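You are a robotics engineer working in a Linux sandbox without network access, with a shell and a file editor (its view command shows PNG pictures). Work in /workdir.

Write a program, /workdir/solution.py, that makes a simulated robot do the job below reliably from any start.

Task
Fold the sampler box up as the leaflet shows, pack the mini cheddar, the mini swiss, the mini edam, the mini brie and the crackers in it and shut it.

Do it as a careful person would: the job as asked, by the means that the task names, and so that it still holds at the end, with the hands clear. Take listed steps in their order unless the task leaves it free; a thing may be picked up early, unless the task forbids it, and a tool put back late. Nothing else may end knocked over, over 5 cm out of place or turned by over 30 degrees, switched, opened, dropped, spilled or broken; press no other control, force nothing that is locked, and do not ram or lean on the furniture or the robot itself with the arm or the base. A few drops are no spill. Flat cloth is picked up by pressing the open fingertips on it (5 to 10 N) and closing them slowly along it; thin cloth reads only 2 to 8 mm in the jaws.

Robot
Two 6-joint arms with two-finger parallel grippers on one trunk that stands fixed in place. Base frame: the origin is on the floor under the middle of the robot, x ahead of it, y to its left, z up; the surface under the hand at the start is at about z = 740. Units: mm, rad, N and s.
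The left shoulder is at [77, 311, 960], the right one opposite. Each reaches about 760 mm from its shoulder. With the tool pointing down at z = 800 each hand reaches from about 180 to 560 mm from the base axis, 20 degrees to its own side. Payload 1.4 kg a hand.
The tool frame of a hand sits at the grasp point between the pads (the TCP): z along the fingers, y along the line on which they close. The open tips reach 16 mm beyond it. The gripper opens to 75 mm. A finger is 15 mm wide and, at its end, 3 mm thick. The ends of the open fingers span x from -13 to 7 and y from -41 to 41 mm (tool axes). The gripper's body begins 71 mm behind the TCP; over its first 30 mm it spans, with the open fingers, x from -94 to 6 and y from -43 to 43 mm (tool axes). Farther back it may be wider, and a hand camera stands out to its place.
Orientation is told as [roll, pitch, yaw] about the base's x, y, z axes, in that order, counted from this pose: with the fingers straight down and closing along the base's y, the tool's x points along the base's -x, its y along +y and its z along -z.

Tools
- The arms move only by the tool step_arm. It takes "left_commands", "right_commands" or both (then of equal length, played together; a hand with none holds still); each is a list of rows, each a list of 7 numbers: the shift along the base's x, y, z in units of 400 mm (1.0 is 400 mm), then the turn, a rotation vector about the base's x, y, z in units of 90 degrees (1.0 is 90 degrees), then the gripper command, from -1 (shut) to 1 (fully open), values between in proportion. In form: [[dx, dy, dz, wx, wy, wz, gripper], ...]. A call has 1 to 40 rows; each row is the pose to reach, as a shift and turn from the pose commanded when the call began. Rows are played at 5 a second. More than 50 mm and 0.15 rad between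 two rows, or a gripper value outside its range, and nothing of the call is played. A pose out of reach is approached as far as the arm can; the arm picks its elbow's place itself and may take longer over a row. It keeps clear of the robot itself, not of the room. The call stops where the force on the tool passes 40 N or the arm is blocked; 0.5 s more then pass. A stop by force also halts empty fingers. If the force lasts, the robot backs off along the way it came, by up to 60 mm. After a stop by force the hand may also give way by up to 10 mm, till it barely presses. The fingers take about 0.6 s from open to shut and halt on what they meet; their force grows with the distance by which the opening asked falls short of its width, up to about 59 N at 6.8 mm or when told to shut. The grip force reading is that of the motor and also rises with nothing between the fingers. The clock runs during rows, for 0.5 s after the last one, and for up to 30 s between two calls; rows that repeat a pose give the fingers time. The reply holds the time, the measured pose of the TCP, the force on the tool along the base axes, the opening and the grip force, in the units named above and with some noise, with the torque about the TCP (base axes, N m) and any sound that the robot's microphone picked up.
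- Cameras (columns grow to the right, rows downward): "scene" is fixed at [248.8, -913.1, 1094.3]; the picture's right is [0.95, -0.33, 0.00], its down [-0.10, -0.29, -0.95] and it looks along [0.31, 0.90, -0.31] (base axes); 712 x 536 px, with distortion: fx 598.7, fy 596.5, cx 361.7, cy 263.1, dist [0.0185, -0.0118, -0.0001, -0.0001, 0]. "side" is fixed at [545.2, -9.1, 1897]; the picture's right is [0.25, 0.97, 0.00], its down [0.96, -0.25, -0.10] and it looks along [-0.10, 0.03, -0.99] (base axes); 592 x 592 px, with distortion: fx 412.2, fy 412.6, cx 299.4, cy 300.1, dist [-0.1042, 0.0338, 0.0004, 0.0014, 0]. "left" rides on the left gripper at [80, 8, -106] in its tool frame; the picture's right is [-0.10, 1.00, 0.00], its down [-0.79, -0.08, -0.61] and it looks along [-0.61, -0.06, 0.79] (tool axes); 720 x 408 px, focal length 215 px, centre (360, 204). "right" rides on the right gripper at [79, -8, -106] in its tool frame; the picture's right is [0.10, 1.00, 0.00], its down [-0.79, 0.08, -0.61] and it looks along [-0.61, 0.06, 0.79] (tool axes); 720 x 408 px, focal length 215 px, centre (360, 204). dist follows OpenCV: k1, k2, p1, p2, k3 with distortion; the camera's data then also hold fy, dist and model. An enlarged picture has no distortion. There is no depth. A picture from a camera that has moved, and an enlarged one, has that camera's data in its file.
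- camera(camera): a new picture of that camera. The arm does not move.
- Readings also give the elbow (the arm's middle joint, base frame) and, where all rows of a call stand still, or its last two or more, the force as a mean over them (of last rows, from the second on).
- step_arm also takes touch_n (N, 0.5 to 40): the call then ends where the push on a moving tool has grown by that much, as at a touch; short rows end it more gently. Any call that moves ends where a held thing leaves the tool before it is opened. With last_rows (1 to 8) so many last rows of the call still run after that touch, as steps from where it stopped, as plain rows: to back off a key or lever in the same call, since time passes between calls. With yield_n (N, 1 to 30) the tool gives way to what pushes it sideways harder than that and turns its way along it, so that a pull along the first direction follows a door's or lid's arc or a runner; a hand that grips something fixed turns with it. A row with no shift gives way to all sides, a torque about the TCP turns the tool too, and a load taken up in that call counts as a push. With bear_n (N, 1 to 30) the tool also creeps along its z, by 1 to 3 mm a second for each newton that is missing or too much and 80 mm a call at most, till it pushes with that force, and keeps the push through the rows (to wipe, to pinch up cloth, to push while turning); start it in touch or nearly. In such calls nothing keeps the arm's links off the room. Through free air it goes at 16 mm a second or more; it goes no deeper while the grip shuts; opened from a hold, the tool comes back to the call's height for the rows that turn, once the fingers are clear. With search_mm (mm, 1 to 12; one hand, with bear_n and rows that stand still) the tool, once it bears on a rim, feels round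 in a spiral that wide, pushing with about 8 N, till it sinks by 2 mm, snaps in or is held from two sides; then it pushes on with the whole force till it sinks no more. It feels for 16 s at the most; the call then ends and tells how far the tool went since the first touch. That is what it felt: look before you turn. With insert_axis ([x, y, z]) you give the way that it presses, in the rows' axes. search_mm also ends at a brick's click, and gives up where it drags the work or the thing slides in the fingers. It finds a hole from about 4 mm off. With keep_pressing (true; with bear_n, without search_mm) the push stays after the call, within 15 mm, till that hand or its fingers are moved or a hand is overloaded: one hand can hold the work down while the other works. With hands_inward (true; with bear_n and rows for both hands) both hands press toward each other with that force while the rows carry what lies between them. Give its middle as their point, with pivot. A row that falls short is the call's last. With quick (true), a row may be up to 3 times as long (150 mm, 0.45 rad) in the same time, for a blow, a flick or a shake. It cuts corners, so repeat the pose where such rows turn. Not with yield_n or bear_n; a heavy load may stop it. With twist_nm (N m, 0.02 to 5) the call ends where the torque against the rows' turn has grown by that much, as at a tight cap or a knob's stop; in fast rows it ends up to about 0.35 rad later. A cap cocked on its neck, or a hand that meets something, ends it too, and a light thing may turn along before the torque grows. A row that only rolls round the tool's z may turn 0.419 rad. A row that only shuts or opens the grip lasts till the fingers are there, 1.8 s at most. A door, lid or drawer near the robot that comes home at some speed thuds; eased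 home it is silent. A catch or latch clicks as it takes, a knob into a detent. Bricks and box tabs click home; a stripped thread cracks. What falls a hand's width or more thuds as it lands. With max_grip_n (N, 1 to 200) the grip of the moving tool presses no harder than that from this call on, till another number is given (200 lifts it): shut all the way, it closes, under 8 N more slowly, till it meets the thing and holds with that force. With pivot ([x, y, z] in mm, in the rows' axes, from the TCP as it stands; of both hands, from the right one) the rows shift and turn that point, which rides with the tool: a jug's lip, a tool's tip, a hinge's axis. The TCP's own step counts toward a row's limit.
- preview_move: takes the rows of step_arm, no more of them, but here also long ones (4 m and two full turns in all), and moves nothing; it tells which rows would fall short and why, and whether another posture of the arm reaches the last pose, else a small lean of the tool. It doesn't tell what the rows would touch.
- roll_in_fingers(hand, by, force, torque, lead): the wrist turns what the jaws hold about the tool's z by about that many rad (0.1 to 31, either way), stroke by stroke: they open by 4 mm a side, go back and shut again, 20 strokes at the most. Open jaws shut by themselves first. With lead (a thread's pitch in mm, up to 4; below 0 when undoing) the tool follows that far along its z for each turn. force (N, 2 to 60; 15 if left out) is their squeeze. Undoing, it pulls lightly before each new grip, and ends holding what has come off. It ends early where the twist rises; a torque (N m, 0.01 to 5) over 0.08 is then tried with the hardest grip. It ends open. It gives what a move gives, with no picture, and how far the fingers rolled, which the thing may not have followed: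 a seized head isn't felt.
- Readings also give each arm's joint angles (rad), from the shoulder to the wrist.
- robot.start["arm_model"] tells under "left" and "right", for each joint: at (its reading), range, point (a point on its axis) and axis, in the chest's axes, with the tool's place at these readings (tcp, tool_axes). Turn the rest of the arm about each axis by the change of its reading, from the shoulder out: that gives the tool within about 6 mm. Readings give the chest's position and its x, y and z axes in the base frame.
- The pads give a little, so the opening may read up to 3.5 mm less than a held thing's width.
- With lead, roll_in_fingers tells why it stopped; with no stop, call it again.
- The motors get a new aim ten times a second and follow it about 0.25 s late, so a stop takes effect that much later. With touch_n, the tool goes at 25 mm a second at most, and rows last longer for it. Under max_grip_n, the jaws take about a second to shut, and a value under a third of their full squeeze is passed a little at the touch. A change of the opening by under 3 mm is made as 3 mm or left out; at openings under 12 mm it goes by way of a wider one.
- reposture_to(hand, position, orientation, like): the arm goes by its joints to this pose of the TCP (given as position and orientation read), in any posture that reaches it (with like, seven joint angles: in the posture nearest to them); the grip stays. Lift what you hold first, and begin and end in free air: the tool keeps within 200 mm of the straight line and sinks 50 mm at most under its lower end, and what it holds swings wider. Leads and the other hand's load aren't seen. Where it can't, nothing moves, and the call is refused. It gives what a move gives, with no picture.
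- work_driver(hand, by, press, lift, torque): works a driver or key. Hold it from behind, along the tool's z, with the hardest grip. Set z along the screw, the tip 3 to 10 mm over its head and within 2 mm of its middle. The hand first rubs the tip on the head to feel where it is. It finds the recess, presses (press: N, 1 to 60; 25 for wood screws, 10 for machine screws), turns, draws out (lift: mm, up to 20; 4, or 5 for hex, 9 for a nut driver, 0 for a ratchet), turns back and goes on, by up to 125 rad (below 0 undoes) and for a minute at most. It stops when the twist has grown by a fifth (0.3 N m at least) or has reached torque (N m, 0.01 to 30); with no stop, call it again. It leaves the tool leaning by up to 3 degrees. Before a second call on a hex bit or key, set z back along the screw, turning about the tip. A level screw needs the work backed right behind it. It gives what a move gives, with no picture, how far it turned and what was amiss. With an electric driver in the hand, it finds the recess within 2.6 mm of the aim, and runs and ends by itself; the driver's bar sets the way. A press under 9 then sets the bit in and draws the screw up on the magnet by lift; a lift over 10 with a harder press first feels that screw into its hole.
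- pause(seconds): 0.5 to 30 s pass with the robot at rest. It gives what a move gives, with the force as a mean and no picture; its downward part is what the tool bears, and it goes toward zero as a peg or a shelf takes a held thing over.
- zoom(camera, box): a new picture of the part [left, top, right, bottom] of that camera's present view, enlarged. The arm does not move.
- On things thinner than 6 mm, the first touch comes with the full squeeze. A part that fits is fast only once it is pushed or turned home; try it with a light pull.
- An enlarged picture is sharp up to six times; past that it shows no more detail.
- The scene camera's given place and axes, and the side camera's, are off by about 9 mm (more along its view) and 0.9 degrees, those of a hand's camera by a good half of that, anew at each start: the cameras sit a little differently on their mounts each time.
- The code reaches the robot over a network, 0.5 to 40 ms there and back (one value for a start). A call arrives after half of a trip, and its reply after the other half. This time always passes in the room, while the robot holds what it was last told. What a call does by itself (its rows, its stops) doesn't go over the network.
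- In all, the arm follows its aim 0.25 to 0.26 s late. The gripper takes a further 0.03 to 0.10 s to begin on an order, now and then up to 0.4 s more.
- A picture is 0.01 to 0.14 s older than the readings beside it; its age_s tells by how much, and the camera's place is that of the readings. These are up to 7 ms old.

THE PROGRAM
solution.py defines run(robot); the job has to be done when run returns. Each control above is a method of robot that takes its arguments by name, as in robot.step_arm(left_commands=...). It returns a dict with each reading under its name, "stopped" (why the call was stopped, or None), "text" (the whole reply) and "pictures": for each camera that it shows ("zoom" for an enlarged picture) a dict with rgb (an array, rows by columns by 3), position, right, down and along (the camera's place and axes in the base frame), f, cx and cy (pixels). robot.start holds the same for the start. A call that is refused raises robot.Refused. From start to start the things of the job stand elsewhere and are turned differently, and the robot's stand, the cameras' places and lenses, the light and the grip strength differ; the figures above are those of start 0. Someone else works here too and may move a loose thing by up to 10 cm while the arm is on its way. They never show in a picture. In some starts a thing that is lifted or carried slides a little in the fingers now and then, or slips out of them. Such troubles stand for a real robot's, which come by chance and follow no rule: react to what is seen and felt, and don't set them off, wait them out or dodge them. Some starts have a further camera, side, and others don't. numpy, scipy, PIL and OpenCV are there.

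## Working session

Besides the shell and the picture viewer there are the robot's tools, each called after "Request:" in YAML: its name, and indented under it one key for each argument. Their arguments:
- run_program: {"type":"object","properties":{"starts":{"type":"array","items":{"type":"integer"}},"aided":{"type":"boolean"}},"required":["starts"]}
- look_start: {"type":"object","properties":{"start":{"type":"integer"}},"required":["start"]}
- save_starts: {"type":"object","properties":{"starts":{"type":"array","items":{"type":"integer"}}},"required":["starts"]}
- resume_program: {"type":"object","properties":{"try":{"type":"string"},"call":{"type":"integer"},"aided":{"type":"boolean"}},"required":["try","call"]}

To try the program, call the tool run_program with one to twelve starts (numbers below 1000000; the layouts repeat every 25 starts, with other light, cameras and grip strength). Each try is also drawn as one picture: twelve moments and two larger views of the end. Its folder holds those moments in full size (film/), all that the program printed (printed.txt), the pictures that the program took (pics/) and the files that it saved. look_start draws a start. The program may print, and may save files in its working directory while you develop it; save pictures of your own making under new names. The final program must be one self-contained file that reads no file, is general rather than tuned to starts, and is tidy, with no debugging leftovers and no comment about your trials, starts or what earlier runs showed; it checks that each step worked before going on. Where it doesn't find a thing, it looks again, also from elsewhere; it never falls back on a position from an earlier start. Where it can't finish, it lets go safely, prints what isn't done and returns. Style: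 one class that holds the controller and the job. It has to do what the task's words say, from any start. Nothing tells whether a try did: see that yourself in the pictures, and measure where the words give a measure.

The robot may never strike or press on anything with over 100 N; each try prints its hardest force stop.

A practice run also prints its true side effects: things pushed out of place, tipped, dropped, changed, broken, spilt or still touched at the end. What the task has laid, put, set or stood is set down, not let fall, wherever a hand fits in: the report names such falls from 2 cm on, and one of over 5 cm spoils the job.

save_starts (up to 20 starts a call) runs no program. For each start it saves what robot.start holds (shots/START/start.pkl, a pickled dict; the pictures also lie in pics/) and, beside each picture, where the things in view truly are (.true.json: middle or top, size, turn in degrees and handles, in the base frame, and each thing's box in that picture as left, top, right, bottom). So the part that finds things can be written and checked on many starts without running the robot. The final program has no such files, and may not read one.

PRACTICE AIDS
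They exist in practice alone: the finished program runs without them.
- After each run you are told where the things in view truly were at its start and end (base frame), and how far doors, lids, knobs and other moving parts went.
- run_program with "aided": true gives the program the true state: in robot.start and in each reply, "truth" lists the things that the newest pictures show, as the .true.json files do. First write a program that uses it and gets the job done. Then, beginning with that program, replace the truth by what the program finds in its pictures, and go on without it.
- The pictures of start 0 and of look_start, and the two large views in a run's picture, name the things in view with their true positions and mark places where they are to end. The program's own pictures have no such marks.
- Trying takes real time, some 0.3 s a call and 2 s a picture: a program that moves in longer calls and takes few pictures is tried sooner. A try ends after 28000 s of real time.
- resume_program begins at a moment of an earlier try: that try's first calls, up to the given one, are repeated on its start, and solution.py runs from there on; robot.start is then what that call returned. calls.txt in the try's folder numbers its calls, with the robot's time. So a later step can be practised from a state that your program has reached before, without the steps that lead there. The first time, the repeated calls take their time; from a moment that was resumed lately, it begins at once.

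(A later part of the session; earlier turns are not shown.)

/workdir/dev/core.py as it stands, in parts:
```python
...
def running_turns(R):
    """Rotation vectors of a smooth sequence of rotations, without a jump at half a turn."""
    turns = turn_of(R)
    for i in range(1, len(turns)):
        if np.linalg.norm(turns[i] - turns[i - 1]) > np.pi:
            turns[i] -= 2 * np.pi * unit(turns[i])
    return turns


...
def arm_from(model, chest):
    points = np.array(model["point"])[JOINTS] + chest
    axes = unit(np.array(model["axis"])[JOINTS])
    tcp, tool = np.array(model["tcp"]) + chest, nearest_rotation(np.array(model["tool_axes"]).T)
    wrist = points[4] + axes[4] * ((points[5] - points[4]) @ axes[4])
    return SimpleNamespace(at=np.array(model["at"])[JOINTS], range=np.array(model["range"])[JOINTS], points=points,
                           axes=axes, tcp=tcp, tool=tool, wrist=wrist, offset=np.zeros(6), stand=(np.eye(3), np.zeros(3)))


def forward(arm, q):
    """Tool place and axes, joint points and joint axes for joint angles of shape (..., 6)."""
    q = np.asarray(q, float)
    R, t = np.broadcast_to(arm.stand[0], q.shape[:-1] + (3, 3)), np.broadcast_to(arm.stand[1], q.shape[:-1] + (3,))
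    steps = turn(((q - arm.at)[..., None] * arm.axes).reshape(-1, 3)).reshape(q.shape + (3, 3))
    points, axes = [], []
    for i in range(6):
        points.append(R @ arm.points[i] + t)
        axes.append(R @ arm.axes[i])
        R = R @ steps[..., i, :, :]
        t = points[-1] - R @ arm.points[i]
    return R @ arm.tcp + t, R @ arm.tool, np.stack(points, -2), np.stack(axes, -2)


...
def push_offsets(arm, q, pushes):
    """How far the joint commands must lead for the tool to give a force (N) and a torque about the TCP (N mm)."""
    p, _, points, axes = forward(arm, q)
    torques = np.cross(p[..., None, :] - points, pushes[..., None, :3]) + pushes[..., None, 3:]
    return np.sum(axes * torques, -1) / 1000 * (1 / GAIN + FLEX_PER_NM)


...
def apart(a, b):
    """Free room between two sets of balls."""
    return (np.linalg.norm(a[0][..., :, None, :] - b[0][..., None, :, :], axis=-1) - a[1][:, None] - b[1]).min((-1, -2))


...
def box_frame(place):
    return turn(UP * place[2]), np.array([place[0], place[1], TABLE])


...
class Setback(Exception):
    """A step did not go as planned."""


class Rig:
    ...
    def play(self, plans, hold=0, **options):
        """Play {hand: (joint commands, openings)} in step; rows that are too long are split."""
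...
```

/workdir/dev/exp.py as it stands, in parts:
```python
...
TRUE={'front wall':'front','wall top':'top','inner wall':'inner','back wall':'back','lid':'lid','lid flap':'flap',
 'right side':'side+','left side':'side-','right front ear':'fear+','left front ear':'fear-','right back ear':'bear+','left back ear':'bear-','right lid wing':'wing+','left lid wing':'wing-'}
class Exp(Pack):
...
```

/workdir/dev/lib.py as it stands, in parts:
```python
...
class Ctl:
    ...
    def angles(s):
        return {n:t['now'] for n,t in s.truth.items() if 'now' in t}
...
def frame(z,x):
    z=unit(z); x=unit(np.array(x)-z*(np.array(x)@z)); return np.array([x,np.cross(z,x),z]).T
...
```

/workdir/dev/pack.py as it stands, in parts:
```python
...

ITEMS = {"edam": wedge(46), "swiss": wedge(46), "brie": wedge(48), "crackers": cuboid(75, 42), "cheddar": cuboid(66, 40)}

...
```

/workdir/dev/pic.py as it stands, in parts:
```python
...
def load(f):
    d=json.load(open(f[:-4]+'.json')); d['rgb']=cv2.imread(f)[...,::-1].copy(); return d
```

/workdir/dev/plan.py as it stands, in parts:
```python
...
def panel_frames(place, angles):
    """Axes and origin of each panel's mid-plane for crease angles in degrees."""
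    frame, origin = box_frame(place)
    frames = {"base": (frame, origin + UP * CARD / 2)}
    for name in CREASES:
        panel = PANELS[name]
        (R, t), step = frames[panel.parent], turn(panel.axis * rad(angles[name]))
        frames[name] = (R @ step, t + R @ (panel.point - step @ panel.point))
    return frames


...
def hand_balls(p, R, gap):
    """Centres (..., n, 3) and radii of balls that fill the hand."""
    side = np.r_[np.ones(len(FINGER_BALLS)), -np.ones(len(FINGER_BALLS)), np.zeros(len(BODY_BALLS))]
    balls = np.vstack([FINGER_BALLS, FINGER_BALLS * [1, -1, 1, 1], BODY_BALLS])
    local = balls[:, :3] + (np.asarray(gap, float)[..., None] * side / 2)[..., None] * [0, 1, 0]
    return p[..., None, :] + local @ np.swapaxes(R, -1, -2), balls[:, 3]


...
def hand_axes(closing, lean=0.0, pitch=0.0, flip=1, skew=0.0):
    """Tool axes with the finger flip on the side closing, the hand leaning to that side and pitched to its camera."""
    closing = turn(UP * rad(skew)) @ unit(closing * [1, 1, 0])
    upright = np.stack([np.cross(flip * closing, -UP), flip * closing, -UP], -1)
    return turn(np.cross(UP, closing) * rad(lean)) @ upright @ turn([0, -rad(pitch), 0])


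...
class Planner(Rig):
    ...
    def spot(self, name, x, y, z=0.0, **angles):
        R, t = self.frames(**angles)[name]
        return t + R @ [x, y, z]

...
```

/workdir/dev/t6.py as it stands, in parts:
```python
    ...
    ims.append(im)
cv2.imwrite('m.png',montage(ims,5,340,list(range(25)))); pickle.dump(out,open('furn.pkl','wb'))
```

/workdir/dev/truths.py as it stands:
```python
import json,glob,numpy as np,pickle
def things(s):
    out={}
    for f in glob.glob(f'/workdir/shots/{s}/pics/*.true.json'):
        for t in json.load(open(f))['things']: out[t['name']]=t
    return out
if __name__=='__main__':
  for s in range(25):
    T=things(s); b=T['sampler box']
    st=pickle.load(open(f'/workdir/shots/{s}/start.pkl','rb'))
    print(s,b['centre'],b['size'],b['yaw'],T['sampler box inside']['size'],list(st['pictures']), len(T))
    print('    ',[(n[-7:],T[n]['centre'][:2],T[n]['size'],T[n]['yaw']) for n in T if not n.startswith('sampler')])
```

```bash
cd /workdir/dev; cat > lay.py <<'E'
from pack import *
from truths import things
import pickle
F=pickle.load(open('furn.pkl','rb'))
tiles=[]
S=0.22
def px(p): return np.round(np.c_[(800-np.atleast_2d(p)[:,1])*S,(1050-np.atleast_2d(p)[:,0])*S]).astype(np.int32)
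col={'edam':(0,0,255),'swiss':(0,220,255),'brie':(255,255,255),'crackers':(255,80,0),'cheddar':(0,140,255)}
for s in range(25):
    im=np.full((int(950*S),int(1600*S),3),40,np.uint8); T=things(s); (lo,hi),lf=F[s][0],F[s][1:]
    lf=np.ravel(lf)
    cv2.rectangle(im,tuple(px(lo)[0]),tuple(px(hi)[0]),(60,100,60),-1)
    b=T['sampler box']; pl=np.array([*b['centre'][:2],rad(b['yaw'])])
    for place,c,fill in ((pl,(90,130,170),1),(np.array([410,-20*np.sign(-np.cos(pl[2])),np.pi*(np.cos(pl[2])<0)]),(255,255,0),0)):
        R,o=box_frame(place)
        for p in PANELS.values():
            P=px(p.outline@R[:2,:2].T+o[:2])
            cv2.fillPoly(im,[P],c) if fill else cv2.polylines(im,[P],True,c,1)
    for n,t in T.items():
        k=n.split()[-1]
        if k in ITEMS and 'goal' not in n:
            R,o=box_frame([*t['centre'][:2],rad(t['yaw'])]); cv2.fillPoly(im,[px(ITEMS[k].outline@R[:2,:2].T+o[:2])],col[k])
    R,o=box_frame([lf[0],lf[1],lf[2] if abs(lf[2])<1 else rad(lf[2])]); cv2.fillPoly(im,[px(np.array([[0,-213],[0,213],[165,213],[165,-213]])@R[:2,:2].T+o[:2])],(200,200,200))
    for sy in(1,-1): cv2.circle(im,tuple(px([60,300*sy])[0]),int(560*S),(120,120,120),1)
    cv2.putText(im,f'{s} e={lo[0]:.0f}',(4,14),0,.5,(255,255,255)); tiles.append(im)
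    print(s,np.round(pl[:2]),round(b['yaw']),lo,hi,np.round(lf,2))
cv2.imwrite('m.png',np.vstack([np.hstack(tiles[i:i+5]) for i in range(0,25,5)]))
E
python lay.py
```

```text
0 [439.  -1.] 148 [ 250. -740.] [960. 524.] [ 7.16e+02 -2.60e+02  1.60e-01]
1 [494. 104.] 171 [ 310. -604.] [1032.  688.] [ 7.4e+02 -4.0e+01  1.6e-01]
2 [425. 175.] 171 [ 250. -564.] [972. 724.] [ 7.16e+02  3.60e+01 -1.00e-01]
3 [441. -62.] -166 [ 254. -756.] [976. 516.] [ 680. -172.    0.]
4 [392.  36.] 165 [ 214. -708.] [940. 580.] [ 7.08e+02 -1.16e+02 -5.00e-02]
5 [438.  59.] -171 [ 250. -600.] [968. 672.] [ 6.92e+02  1.04e+02 -1.00e-01]
6 [442. 147.] 154 [ 266. -600.] [988. 684.] [7.12e+02 5.20e+01 5.00e-02]
7 [474.  11.] 174 [ 242. -652.] [964. 620.] [ 6.84e+02 -4.00e+01  1.00e-01]
8 [376.  71.] 155 [ 202. -652.] [920. 628.] [ 6.80e+02  1.12e+02 -1.30e-01]
9 [490.  57.] -171 [ 314. -632.] [1032.  648.] [ 7.72e+02 -1.32e+02  2.10e-01]
10 [407. 151.] -179 [ 214. -588.] [940. 688.] [ 6.48e+02  1.44e+02 -2.60e-01]
11 [418.   6.] -168 [ 246. -696.] [968. 596.] [752.  20.   0.]
12 [369. 131.] -165 [ 202. -532.] [912. 736.] [ 6.00e+02  2.08e+02 -3.00e-02]
13 [457.   6.] 156 [ 242. -700.] [968. 596.] [ 6.96e+02 -9.20e+01  1.80e-01]
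14 [462.  -8.] 165 [ 254. -688.] [968. 588.] [ 6.84e+02 -8.40e+01 -2.40e-01]
15 [321.  64.] 156 [ 182. -608.] [876. 660.] [ 5.76e+02 -6.80e+01  8.00e-02]
16 [472.  34.] 167 [ 318. -652.] [1040.  628.] [808.   0.   0.]
17 [493. -59.] 2 [ 254. -588.] [972. 692.] [6.6e+02 9.6e+01 1.0e-01]
18 [457. 105.] 176 [ 258. -600.] [984. 684.] [ 6.84e+02  1.24e+02 -1.00e-01]
19 [506.   1.] 157 [ 246. -692.] [968. 588.] [ 6.76e+02 -7.60e+01 -1.30e-01]
20 [465. 153.] 154 [ 250. -548.] [964. 728.] [ 6.64e+02 -2.00e+01 -2.40e-01]
21 [453.  47.] -167 [ 262. -696.] [984. 584.] [ 7.08e+02 -5.60e+01  1.30e-01]
22 [417. -21.] 174 [ 262. -688.] [980. 592.] [ 6.96e+02 -8.80e+01 -3.70e-01]
23 [467.  56.] 160 [ 254. -632.] [972. 644.] [7.48e+02 9.60e+01 1.00e-01]
24 [364. -15.] -162 [ 202. -744.] [920. 504.] [ 6.28e+02 -1.80e+02  8.00e-02]
```

View /workdir/dev/m.png

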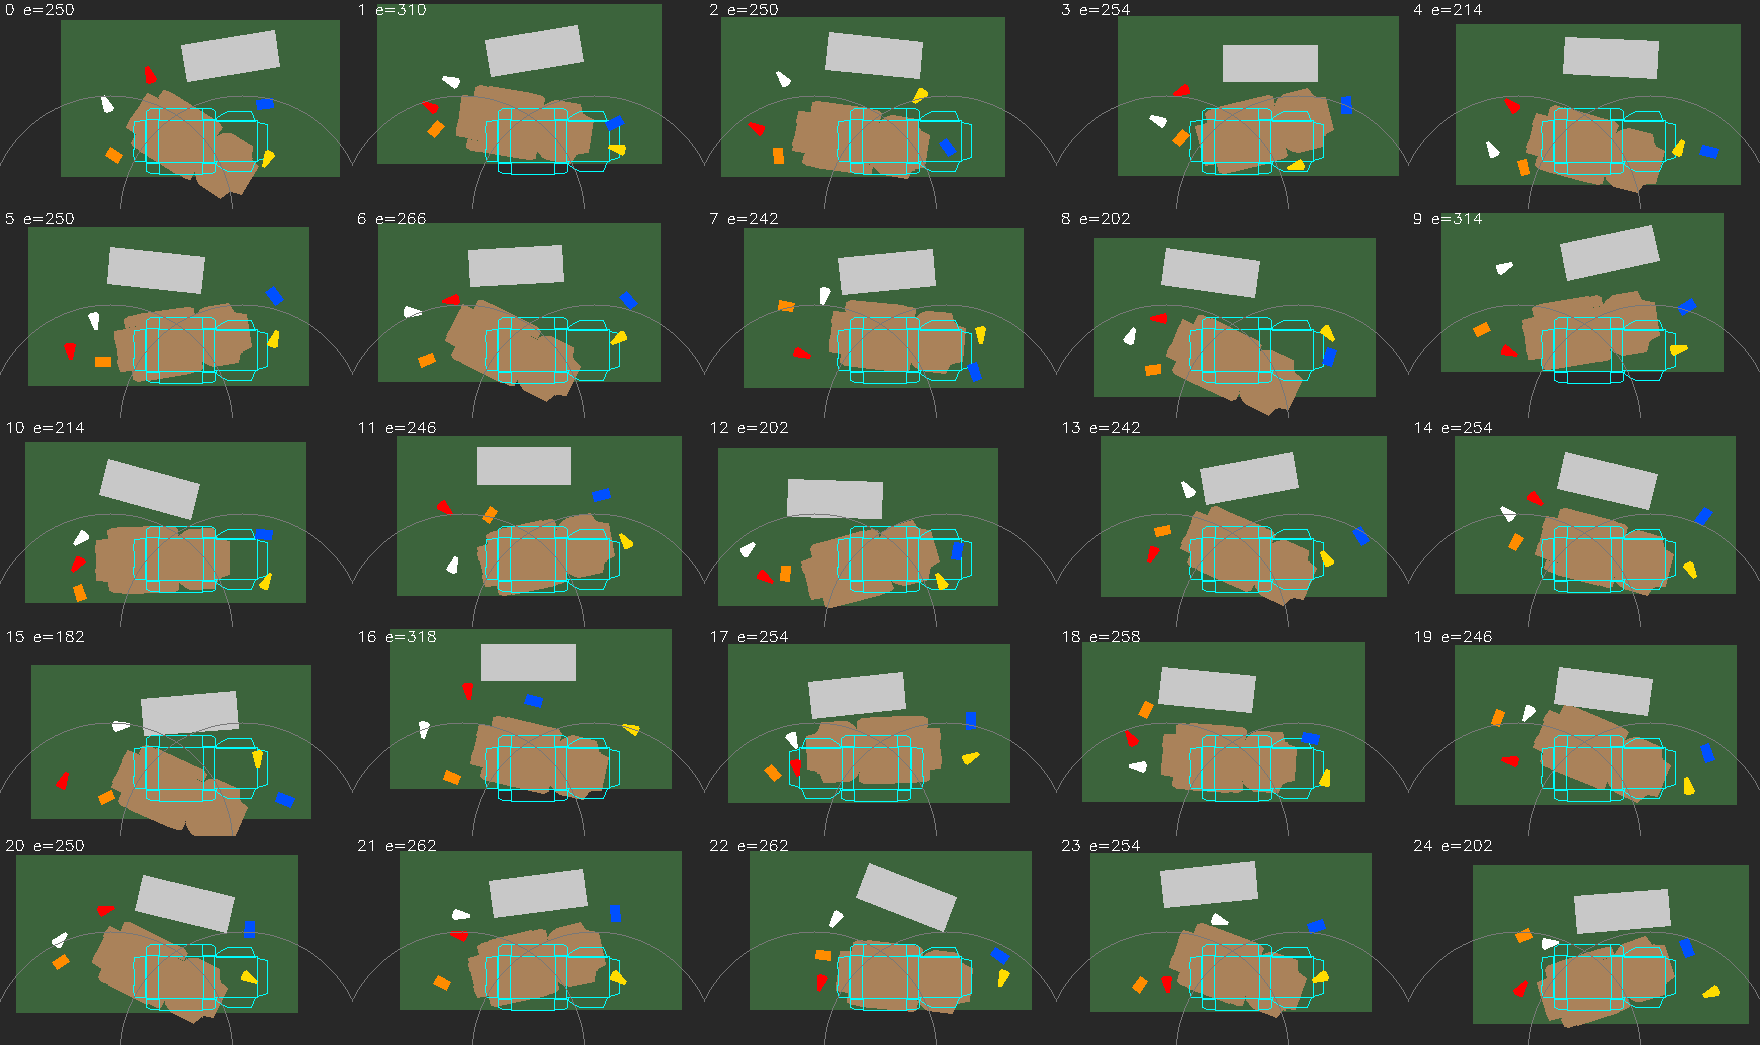

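```bash
mkdir -p /workdir/src; cd /workdir/src; python -c "import scipy,numpy;print(scipy.__version__,numpy.__version__)"
cat > geometry.py <<'E'
import re
from contextlib import suppress
from functools import partial
from itertools import product
from types import SimpleNamespace

import cv2
import numpy as np
from scipy.optimize import least_squares
from scipy.spatial.transform import Rotation

HANDS = ("left", "right")
OTHER = {"left": "right", "right": "left"}
TABLE = 740.0
AHEAD, ACROSS, UP = np.eye(3)
LEVEL = np.array([1.0, 1.0, 0.0])
rad = np.radians


class Setback(Exception):
    """A step did not go as planned."""


# ------------------------------------------------------------------ vectors
# Where a batch is worked on at once, a number becomes a column (n, 1) and a vector an array (n, 3).


def vec(*parts):
    return np.concatenate(np.broadcast_arrays(*map(np.atleast_1d, parts)), -1).astype(float)


def dot(a, b):
    return np.sum(a * b, -1, keepdims=True)


def norm(v):
    return np.linalg.norm(v, axis=-1)


def unit(v):
    return v / np.maximum(norm(v), 1e-12)[..., None]


def sin(degrees):
    return np.sin(rad(degrees))


def cos(degrees):
    return np.cos(rad(degrees))


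def wrapped(angle):
    return (angle + np.pi) % (2 * np.pi) - np.pi


def ramp(value, low, high):
    return np.clip((value - low) / (high - low), 0, 1)


def turn(v):
    return Rotation.from_rotvec(np.reshape(v, (-1, 3))).as_matrix().reshape(*np.shape(v), 3)


def turn_of(R):
    return Rotation.from_matrix(R).as_rotvec()


def running_turns(R):
    """Rotation vectors of a smooth sequence of rotations, without a jump at half a turn."""
    turns = turn_of(R)
    for i in range(1, len(turns)):
        if norm(turns[i] - turns[i - 1]) > np.pi:
            turns[i] -= 2 * np.pi * unit(turns[i])
    return turns


def apply(R, v):
    return (R @ np.asarray(v, float)[..., None])[..., 0]


def nearest_rotation(M):
    u, _, vt = np.linalg.svd(M)
    return u @ vt


def angle_about(axis, a, b):
    return np.arctan2(dot(axis, np.cross(a, b)), dot(a, b) - dot(a, axis) * dot(b, axis))


def changed(thing, **fields):
    return SimpleNamespace(**{**vars(thing), **fields})


# ------------------------------------------------------------------ the box and the goods
# A place is (x, y, yaw) on the table. In the box's own frame, x runs across it and y toward the lid.

CARD = 3.0
ITEM_HEIGHT = 22.0
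LEAFLET = SimpleNamespace(width=427.0, length=275.0, slope=53.0)


def mirrored(outline, sx, sy=1):
    points = [(sx * x, sy * y) for x, y in outline]
    return points if sx * sy > 0 else points[::-1]


def symmetric(half):
    return half + mirrored(half, -1)


def blank_panels():
    """The panels of the flat blank, each with its parent, a point and the axis of its crease, and its outline."""
    side = [(96.5, -98.2), (149.8, -98.2), (149.8, 98.2), (96.5, 98.2)]
    ear = [(99.7, 98.2), (147.7, 98.2), (147.7, 138.6), (137.5, 158.2), (99.7, 158.2)]
    wing = [(91.8, 161.2), (100.5, 162.8), (109.5, 168.3), (118.8, 178.5), (127.5, 191.5),
            (136.8, 210), (136.8, 322.5), (91.8, 341.2)]
    inner = [(35.3, -212.6), (39, -215.7), (68, -215.7), (71.7, -212.6), (90.5, -212.6), (93.7, -161.3)]
    panels = {
        "base": (None, (0, 0), (0, 0), symmetric([(96.5, -101.6), (96.5, 101.5)])),
        "front": ("base", (0, -101.6), (-1, 0), symmetric([(98, -154.7), (98, -101.6)])),
        "top": ("front", (0, -154.7), (-1, 0), symmetric([(93.7, -161.3), (94, -154.7)])),
        "inner": ("top", (0, -161.3), (-1, 0), symmetric(inner)),
        "back": ("base", (0, 101.5), (1, 0), symmetric([(96.5, 101.5), (96.5, 154.4)])),
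        "lid": ("back", (0, 154.4), (1, 0), symmetric([(92.5, 154.4), (92.5, 347.5)])),
        "flap": ("lid", (0, 347.5), (1, 0), symmetric([(87.3, 347.5), (75.2, 392)])),
    }
    for s, tag in ((1, "+"), (-1, "-")):
        panels["side" + tag] = ("base", (96.5 * s, 0), (0, -s), mirrored(side, s))
        panels["front ear" + tag] = ("side" + tag, (0, -98.2), (-1, 0), mirrored(ear, s, -1))
        panels["back ear" + tag] = ("side" + tag, (0, 98.2), (1, 0), mirrored(ear, s))
        panels["wing" + tag] = ("lid", (91.8 * s, 0), (0, -s), mirrored(wing, s))
    return {name: SimpleNamespace(parent=parent, point=vec(*point, 0), axis=vec(*axis, 0), out=np.cross(UP, vec(*axis, 0)),
                                  outline=np.array(outline, np.float32))
            for name, (parent, point, axis, outline) in panels.items()}


def cuboid(length, width):
    return SimpleNamespace(outline=np.array(symmetric([(length / 2, -width / 2), (length / 2, width / 2)])),
                           grip=0.0, width=width, turns=(0, 180))


def wedge(width):
    half = [(-37, -6.5), (29, -width / 2), (37, -13.5)]
    return SimpleNamespace(outline=np.array(half + mirrored(half, 1, -1)), grip=8.0, width=0.85 * width, turns=(0,))


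PANELS = blank_panels()
CREASES = list(PANELS)[1:]
SIDES, WINGS = ("side+", "side-"), ("wing+", "wing-")
EARS = ("front ear+", "front ear-", "back ear+", "back ear-")
ROLLED = ("front", "top", "inner")
ITEMS = {"crackers": cuboid(75, 42), "edam": wedge(46), "swiss": wedge(46), "brie": wedge(48), "cheddar": cuboid(66, 40)}


def frame_at(place):
    place = np.asarray(place, float)
    return turn(UP * place[..., 2:3]), place * LEVEL + TABLE * UP


def panel_frames(place, angles):
    """Axes and origin of each panel's mid-plane for crease angles in degrees."""
    axes, origin = frame_at(place)
    frames = {"base": (axes, origin + UP * CARD / 2)}
    for name in CREASES:
        panel = PANELS[name]
        R, t = frames[panel.parent]
        axes = R @ turn(panel.axis * rad(angles[name]))
        frames[name] = (axes, t + (R - axes) @ panel.point)
    return frames


def subtree(name):
    return [name] + [n for child in CREASES if PANELS[child].parent == name for n in subtree(child)]


def rest_angle(folded):
    """The angle to which a crease springs back."""
    return max(0.0, 0.59 * (folded - 10))


# A block is a cuboid: (axes, middle, half sizes).


def panel_block(name, frame):
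    low, high = PANELS[name].outline.min(0), PANELS[name].outline.max(0)
    return frame[0], frame[1] + frame[0] @ np.r_[(low + high) / 2, 0], np.r_[(high - low) / 2, CARD / 2]


def item_blocks(name, place, margin=1.0):
    (axes, origin), outline = frame_at(place), ITEMS[name].outline
    cuts = np.linspace(outline[:, 0].min(), outline[:, 0].max(), 2 if len(outline) == 4 else 6)
    edge = np.array(sorted(map(tuple, outline[outline[:, 1] > 0])))
    return [(axes, origin + axes[:, 0] * (a + b) / 2 + UP * ITEM_HEIGHT / 2,
             np.r_[(b - a) / 2, np.interp([a, (a + b) / 2, b], *edge.T).max(), ITEM_HEIGHT / 2] + margin)
            for a, b in zip(cuts, cuts[1:])]


def leaflet_block(place):
    axes, foot = frame_at(place)
    axes = axes @ turn(-ACROSS * rad(LEAFLET.slope))
    return axes, foot + axes @ [LEAFLET.length / 2, 0, -28], vec(LEAFLET.length / 2, LEAFLET.width / 2, 28) + 4


def block_room(block, centres, radii=0.0):
    """Free room between each ball and a block."""
    axes, middle, half = block
    x, y, z = np.moveaxis(np.abs((centres - middle[..., None, :]) @ axes) - half, -1, 0)
    outside = np.sqrt(np.maximum(x, 0) ** 2 + np.maximum(y, 0) ** 2 + np.maximum(z, 0) ** 2)
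    return outside + np.minimum(np.maximum(np.maximum(x, y), z), 0) - radii


# ------------------------------------------------------------------ the arms

DOWN = np.diag([-1.0, 1.0, -1.0])
JOINTS = [0, 1, 3, 4, 5, 6]
TIP = 15.0

# The joints' servos: gain (N m / rad), dead band of friction and its growth with load, flex and play.
GAIN = np.array([80.0, 80.0, 80.0, 10.0, 10.0, 10.0])
BAND = rad([0.38, 0.52, 0.95, 0.78, 0.72, 0.80])
BAND_PER_NM = rad([0.0, 0.10, 0.0, 0.4, 0.6, 0.0])
FLEX_PER_NM = rad([0.06, 0.05, 0.07, 0.6, 0.5, 0.5])
PLAY = rad([0.18, 0.07, 0.03, 0.08, 0.12, 0.11])
HURRY = np.array([0, 0, 0, 0.6, 0.6, 0.6])
STAND_LEAN = rad(-0.8)


def arm_from(model, chest):
    points, axes = np.array(model["point"])[JOINTS] + chest, unit(np.array(model["axis"])[JOINTS])
    return SimpleNamespace(at=np.array(model["at"])[JOINTS], range=np.array(model["range"])[JOINTS], points=points, axes=axes,
                           tcp=np.array(model["tcp"]) + chest, tool=nearest_rotation(np.array(model["tool_axes"]).T),
                           wrist=points[4] + axes[4] * ((points[5] - points[4]) @ axes[4]),
                           offset=np.zeros(6), stand=(np.eye(3), np.zeros(3)))


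def forward(arm, q):
    """Tool place and axes, joint points and joint axes for joint angles of shape (..., 6)."""
    steps = turn((q - arm.at)[..., None] * arm.axes)
    R, t = np.broadcast_to(arm.stand[0], q.shape[:-1] + (3, 3)), arm.stand[1]
    points, axes = [], []
    for i in range(6):
        points.append(R @ arm.points[i] + t)
        axes.append(R @ arm.axes[i])
        R = R @ steps[..., i, :, :]
        t = points[-1] - R @ arm.points[i]
    return R @ arm.tcp + t, R @ arm.tool, np.stack(points, -2), np.stack(axes, -2)


def inverse(arm, p, R):
    """Elbow-up joint angles for poses of the tool, and how far (rad) each stays inside the arm's limits."""
    p, R = (p - arm.stand[1]) @ arm.stand[0], arm.stand[0].T @ R
    normal, foot = arm.axes[1], arm.points[0]
    radial = np.cross(normal, UP)
    wrist = p + R @ (arm.tool.T @ (arm.wrist - arm.tcp))
    swing = angle_about(UP, radial, wrist - foot)
    back = turn(-swing * UP)
    wrist, rest = apply(back, wrist - foot) + foot, back @ R @ arm.tool.T
    tilt_axis = unit(np.cross(normal, rest @ arm.axes[5])) * np.sign(np.cross(normal, arm.axes[5]) @ arm.axes[4])
    pitch = angle_about(normal, arm.axes[4], tilt_axis)
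    rest = turn(-pitch * normal) @ rest
    tilt = angle_about(arm.axes[4], arm.axes[5], rest @ arm.axes[5])
    rest = turn(-tilt * arm.axes[4]) @ rest
    roll = angle_about(arm.axes[5], arm.tool[:, 0], rest @ arm.tool[:, 0])

    def flat(v):
        return dot(v, radial) - 1j * dot(v, UP)

    upper, fore = flat(arm.points[2] - arm.points[1]), flat(arm.points[3] - arm.points[2])
    goal = flat(wrist - arm.points[1]) - flat(arm.wrist - arm.points[3]) * np.exp(1j * pitch)
    cosine = (abs(goal) ** 2 - abs(upper) ** 2 - abs(fore) ** 2) / (2 * abs(upper) * abs(fore))
    bend = np.arccos(np.clip(cosine, -1, 1))
    elbow = bend - np.angle(fore / upper)
    shoulder = np.angle(goal / (upper + fore * np.exp(1j * elbow)))
    middle = arm.range.mean(1)
    q = middle + wrapped(arm.at + vec(swing * arm.axes[0][2], shoulder, elbow, pitch - shoulder - elbow, tilt, roll) - middle)
    return q, np.minimum(joint_room(arm, q), np.where(cosine < 1, bend - 0.2, 0.8 - cosine)[..., 0])


def joint_room(arm, q):
    return np.minimum(q - arm.range[:, 0], arm.range[:, 1] - q).min(-1)


def gravity_torque(arm, q):
    p, R, points, axes = forward(arm, q)
    masses = ((1, (points[..., 1, :] + points[..., 2, :]) / 2, 1.47), (2, (points[..., 2, :] + points[..., 3, :]) / 2, 0.98),
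              (3, (points[..., 3, :] + points[..., 4, :]) / 2, 0.47), (4, points[..., 5, :], 0.40),
              (5, p + R @ vec(-35, 0, -90), 0.70))
    lever = np.cross(UP, axes)
    return sum(-9.81e-3 * kg * np.sum(lever * (centre[..., None, :] - points), -1) * (np.arange(6) <= link)
               for link, centre, kg in masses)


def push_offsets(arm, q, pushes):
    """How far the joint commands must lead for the tool to give a force (N) and a torque about the TCP (N mm)."""
    p, _, points, axes = forward(arm, q)
    torques = np.cross(p[..., None, :] - points, pushes[..., None, :3]) + pushes[..., None, 3:]
    return np.sum(axes * torques, -1) / 1000 * (1 / GAIN + FLEX_PER_NM)


def finger_balls(side):
    """Balls (x, y, z, radius, side) in the tool's frame that fill a shut finger."""
    balls = []
    for z in (14, 8, 1, -8, -19, -32, -52):
        r, heel = 1.5 + 0.15 * (15 - z), np.interp(z, [-44, -35, -20, 0, 16], [-95, -62, -40, -20, -7])
        balls += [(x, side * r, z, r, side) for x in np.linspace(heel + r, 7 - r, int((7 - heel) / max(2 * r, 8)) + 1)]
    return balls


HAND_BALLS = np.array(finger_balls(1) + finger_balls(-1) + [(x, y, -78, 22, 0) for x in (-75, -45, -15) for y in (-22, 22)]
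                      + [(-45, 0, z, 32, 0) for z in (-110, -145, -180)]
                      + [(15, 0, -122, 12, 0), (45, 0, -122, 12, 0), (87, 0, -117, 22, 0)])
IS_TIP = HAND_BALLS[:, 2] > 0
GUARD_BALLS = np.array([(-45, 0, -166, 35), (-45, 0, -125, 35), (80, 0, -110, 18)]
                       + [(x, y, -80, 30) for x in (-70, -18) for y in (-20, 20)]
                       + [(-5, y, z, 22) for y in (-20, 20) for z in (0, -40)], float)
CHEST = (np.eye(3), vec(-13, 0, 847.5), vec(187, 430, 47.5))


def hand_balls(p, R, gap):
    """Centres (..., n, 3) and radii of balls that fill the hand."""
    local = HAND_BALLS[:, :3] + (gap * HAND_BALLS[:, 4] / 2)[..., None] * ACROSS
    return p[..., None, :] + local @ np.swapaxes(R, -1, -2), HAND_BALLS[:, 3]


def arm_balls(arm, q):
    """Balls that cover the arm and half the room that it keeps from the other one."""
    p, R, points, axes = forward(arm, q)
    normal, wrist = axes[..., 1, :], points[..., 4, :]
    shoulder, elbow, fore = (points[..., i, :] - normal * dot(points[..., i, :] - wrist, normal) for i in (1, 2, 3))
    crook = elbow + 30 * np.cross(unit(fore - elbow), normal)
    links = ([(shoulder + u * (elbow - shoulder), 56) for u in (0.5, 0.7, 0.85)] + [(elbow, 68), (fore, 54), (wrist, 48)]
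             + [(crook + u * (fore - crook), 45) for u in np.arange(0.15, 0.95, 0.15)] + [((fore + wrist) / 2, 48)])
    hand = p[..., None, :] + GUARD_BALLS[:, :3] @ np.swapaxes(R, -1, -2)
    return np.concatenate([np.stack([c for c, _ in links], -2), hand], -2), np.r_[[r for _, r in links], GUARD_BALLS[:, 3]]


def apart(first, second):
    """Free room between two sets of balls."""
    (a, a_radii), (b, b_radii) = first, second
    squares = dot(a, a) + np.swapaxes(dot(b, b), -1, -2) - 2 * a @ np.swapaxes(b, -1, -2)
    return (np.sqrt(np.maximum(squares, 0)) - (a_radii[:, None] + b_radii)).min((-1, -2))


def chest_room(balls):
    return block_room(CHEST, *balls)[..., 3:].min(-1)


# ------------------------------------------------------------------ strokes
# A stroke is a list of keys. A key's angles are those that the box's creases have when the hand is there.


def key(tip, R, gap, push=0.0, step=6.0, touch=(0, 0), angles=None, couple=0.0, opening=None):
    """A pose on a stroke: the spot touch (tool x, finger -1, 0 or 1) of the fingertips is at tip and pushes."""
    offset, push = vec(touch[0], touch[1] * gap / 2, TIP), push * np.ones(3)
    wrench = np.concatenate(np.broadcast_arrays(push, np.cross(apply(R, offset), push) + couple), -1)
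    return SimpleNamespace(tip=tip, R=R, offset=offset, push=wrench, gap=gap, opening=gap if opening is None else opening,
                           step=step, angles=angles or {})


def key_row(k, i):
    """One key, or several, out of a batch."""
    def row(value):
        return value if np.ndim(value) < 2 else value[i, 0] if np.ndim(i) == 0 and value.shape[1] == 1 else value[i]

    fields = {name: row(value) for name, value in vars(k).items() if name not in ("R", "angles")}
    return SimpleNamespace(**fields, R=k.R[i] if k.R.ndim > 2 else k.R, angles={name: row(a) for name, a in k.angles.items()})


def raised(k, height, shift=0.0, step=18.0):
    return changed(k, tip=k.tip + height * UP + shift, step=step)


def pushing(k, share):
    return changed(k, push=share * k.push)


def hand_axes(closing, lean=0.0, pitch=0.0, flip=1, skew=0.0):
    """Tool axes with the finger flip on the side closing, the hand leaning to that side and pitched to its camera."""
    closing = apply(turn(UP * rad(skew)), unit(closing * LEVEL))
    along = np.cross(UP, closing)
    upright = np.stack(np.broadcast_arrays(flip * along, flip * closing, -UP), -1)
    return turn(along * rad(lean)) @ upright @ turn(-ACROSS * rad(pitch))


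def low_corner(pitch):
    """The tool x of the fingertips' lowest spot."""
    return np.interp(pitch, [-4, 4], [-5, 5.5])


def spread(values, weight=0.0, best=0.0):
    """Choices with their costs."""
    return {v: weight * abs(v - best) for v in values}


def merit(margin):
    return 4 * np.minimum(margin, 1) + 0.5 * np.clip(margin - 1, 0, 1.5)


def plan_of(score=-np.inf, *strokes):
    return SimpleNamespace(score=score, strokes=strokes)


def best_plan(plans):
    return max(plans, key=lambda plan: plan.score, default=plan_of())


def best_alone(strokes):
    return best_plan(plan_of(merit(s.margin) - s.cost, s) for s in strokes)
E
python -c "
from geometry import *
import time
t=time.time()
for i in range(1000): turn(UP*.3)
print(time.time()-t)
v=np.random.rand(10000,3);t=time.time()
for i in range(100): turn(v)
print(time.time()-t)
t=time.time()
for i in range(1000): np.cross(UP,v[0])
print(time.time()-t)
"
```

```text
1.16.1 2.3.5
0.0056302547454833984
0.036493778228759766
0.015991926193237305
```

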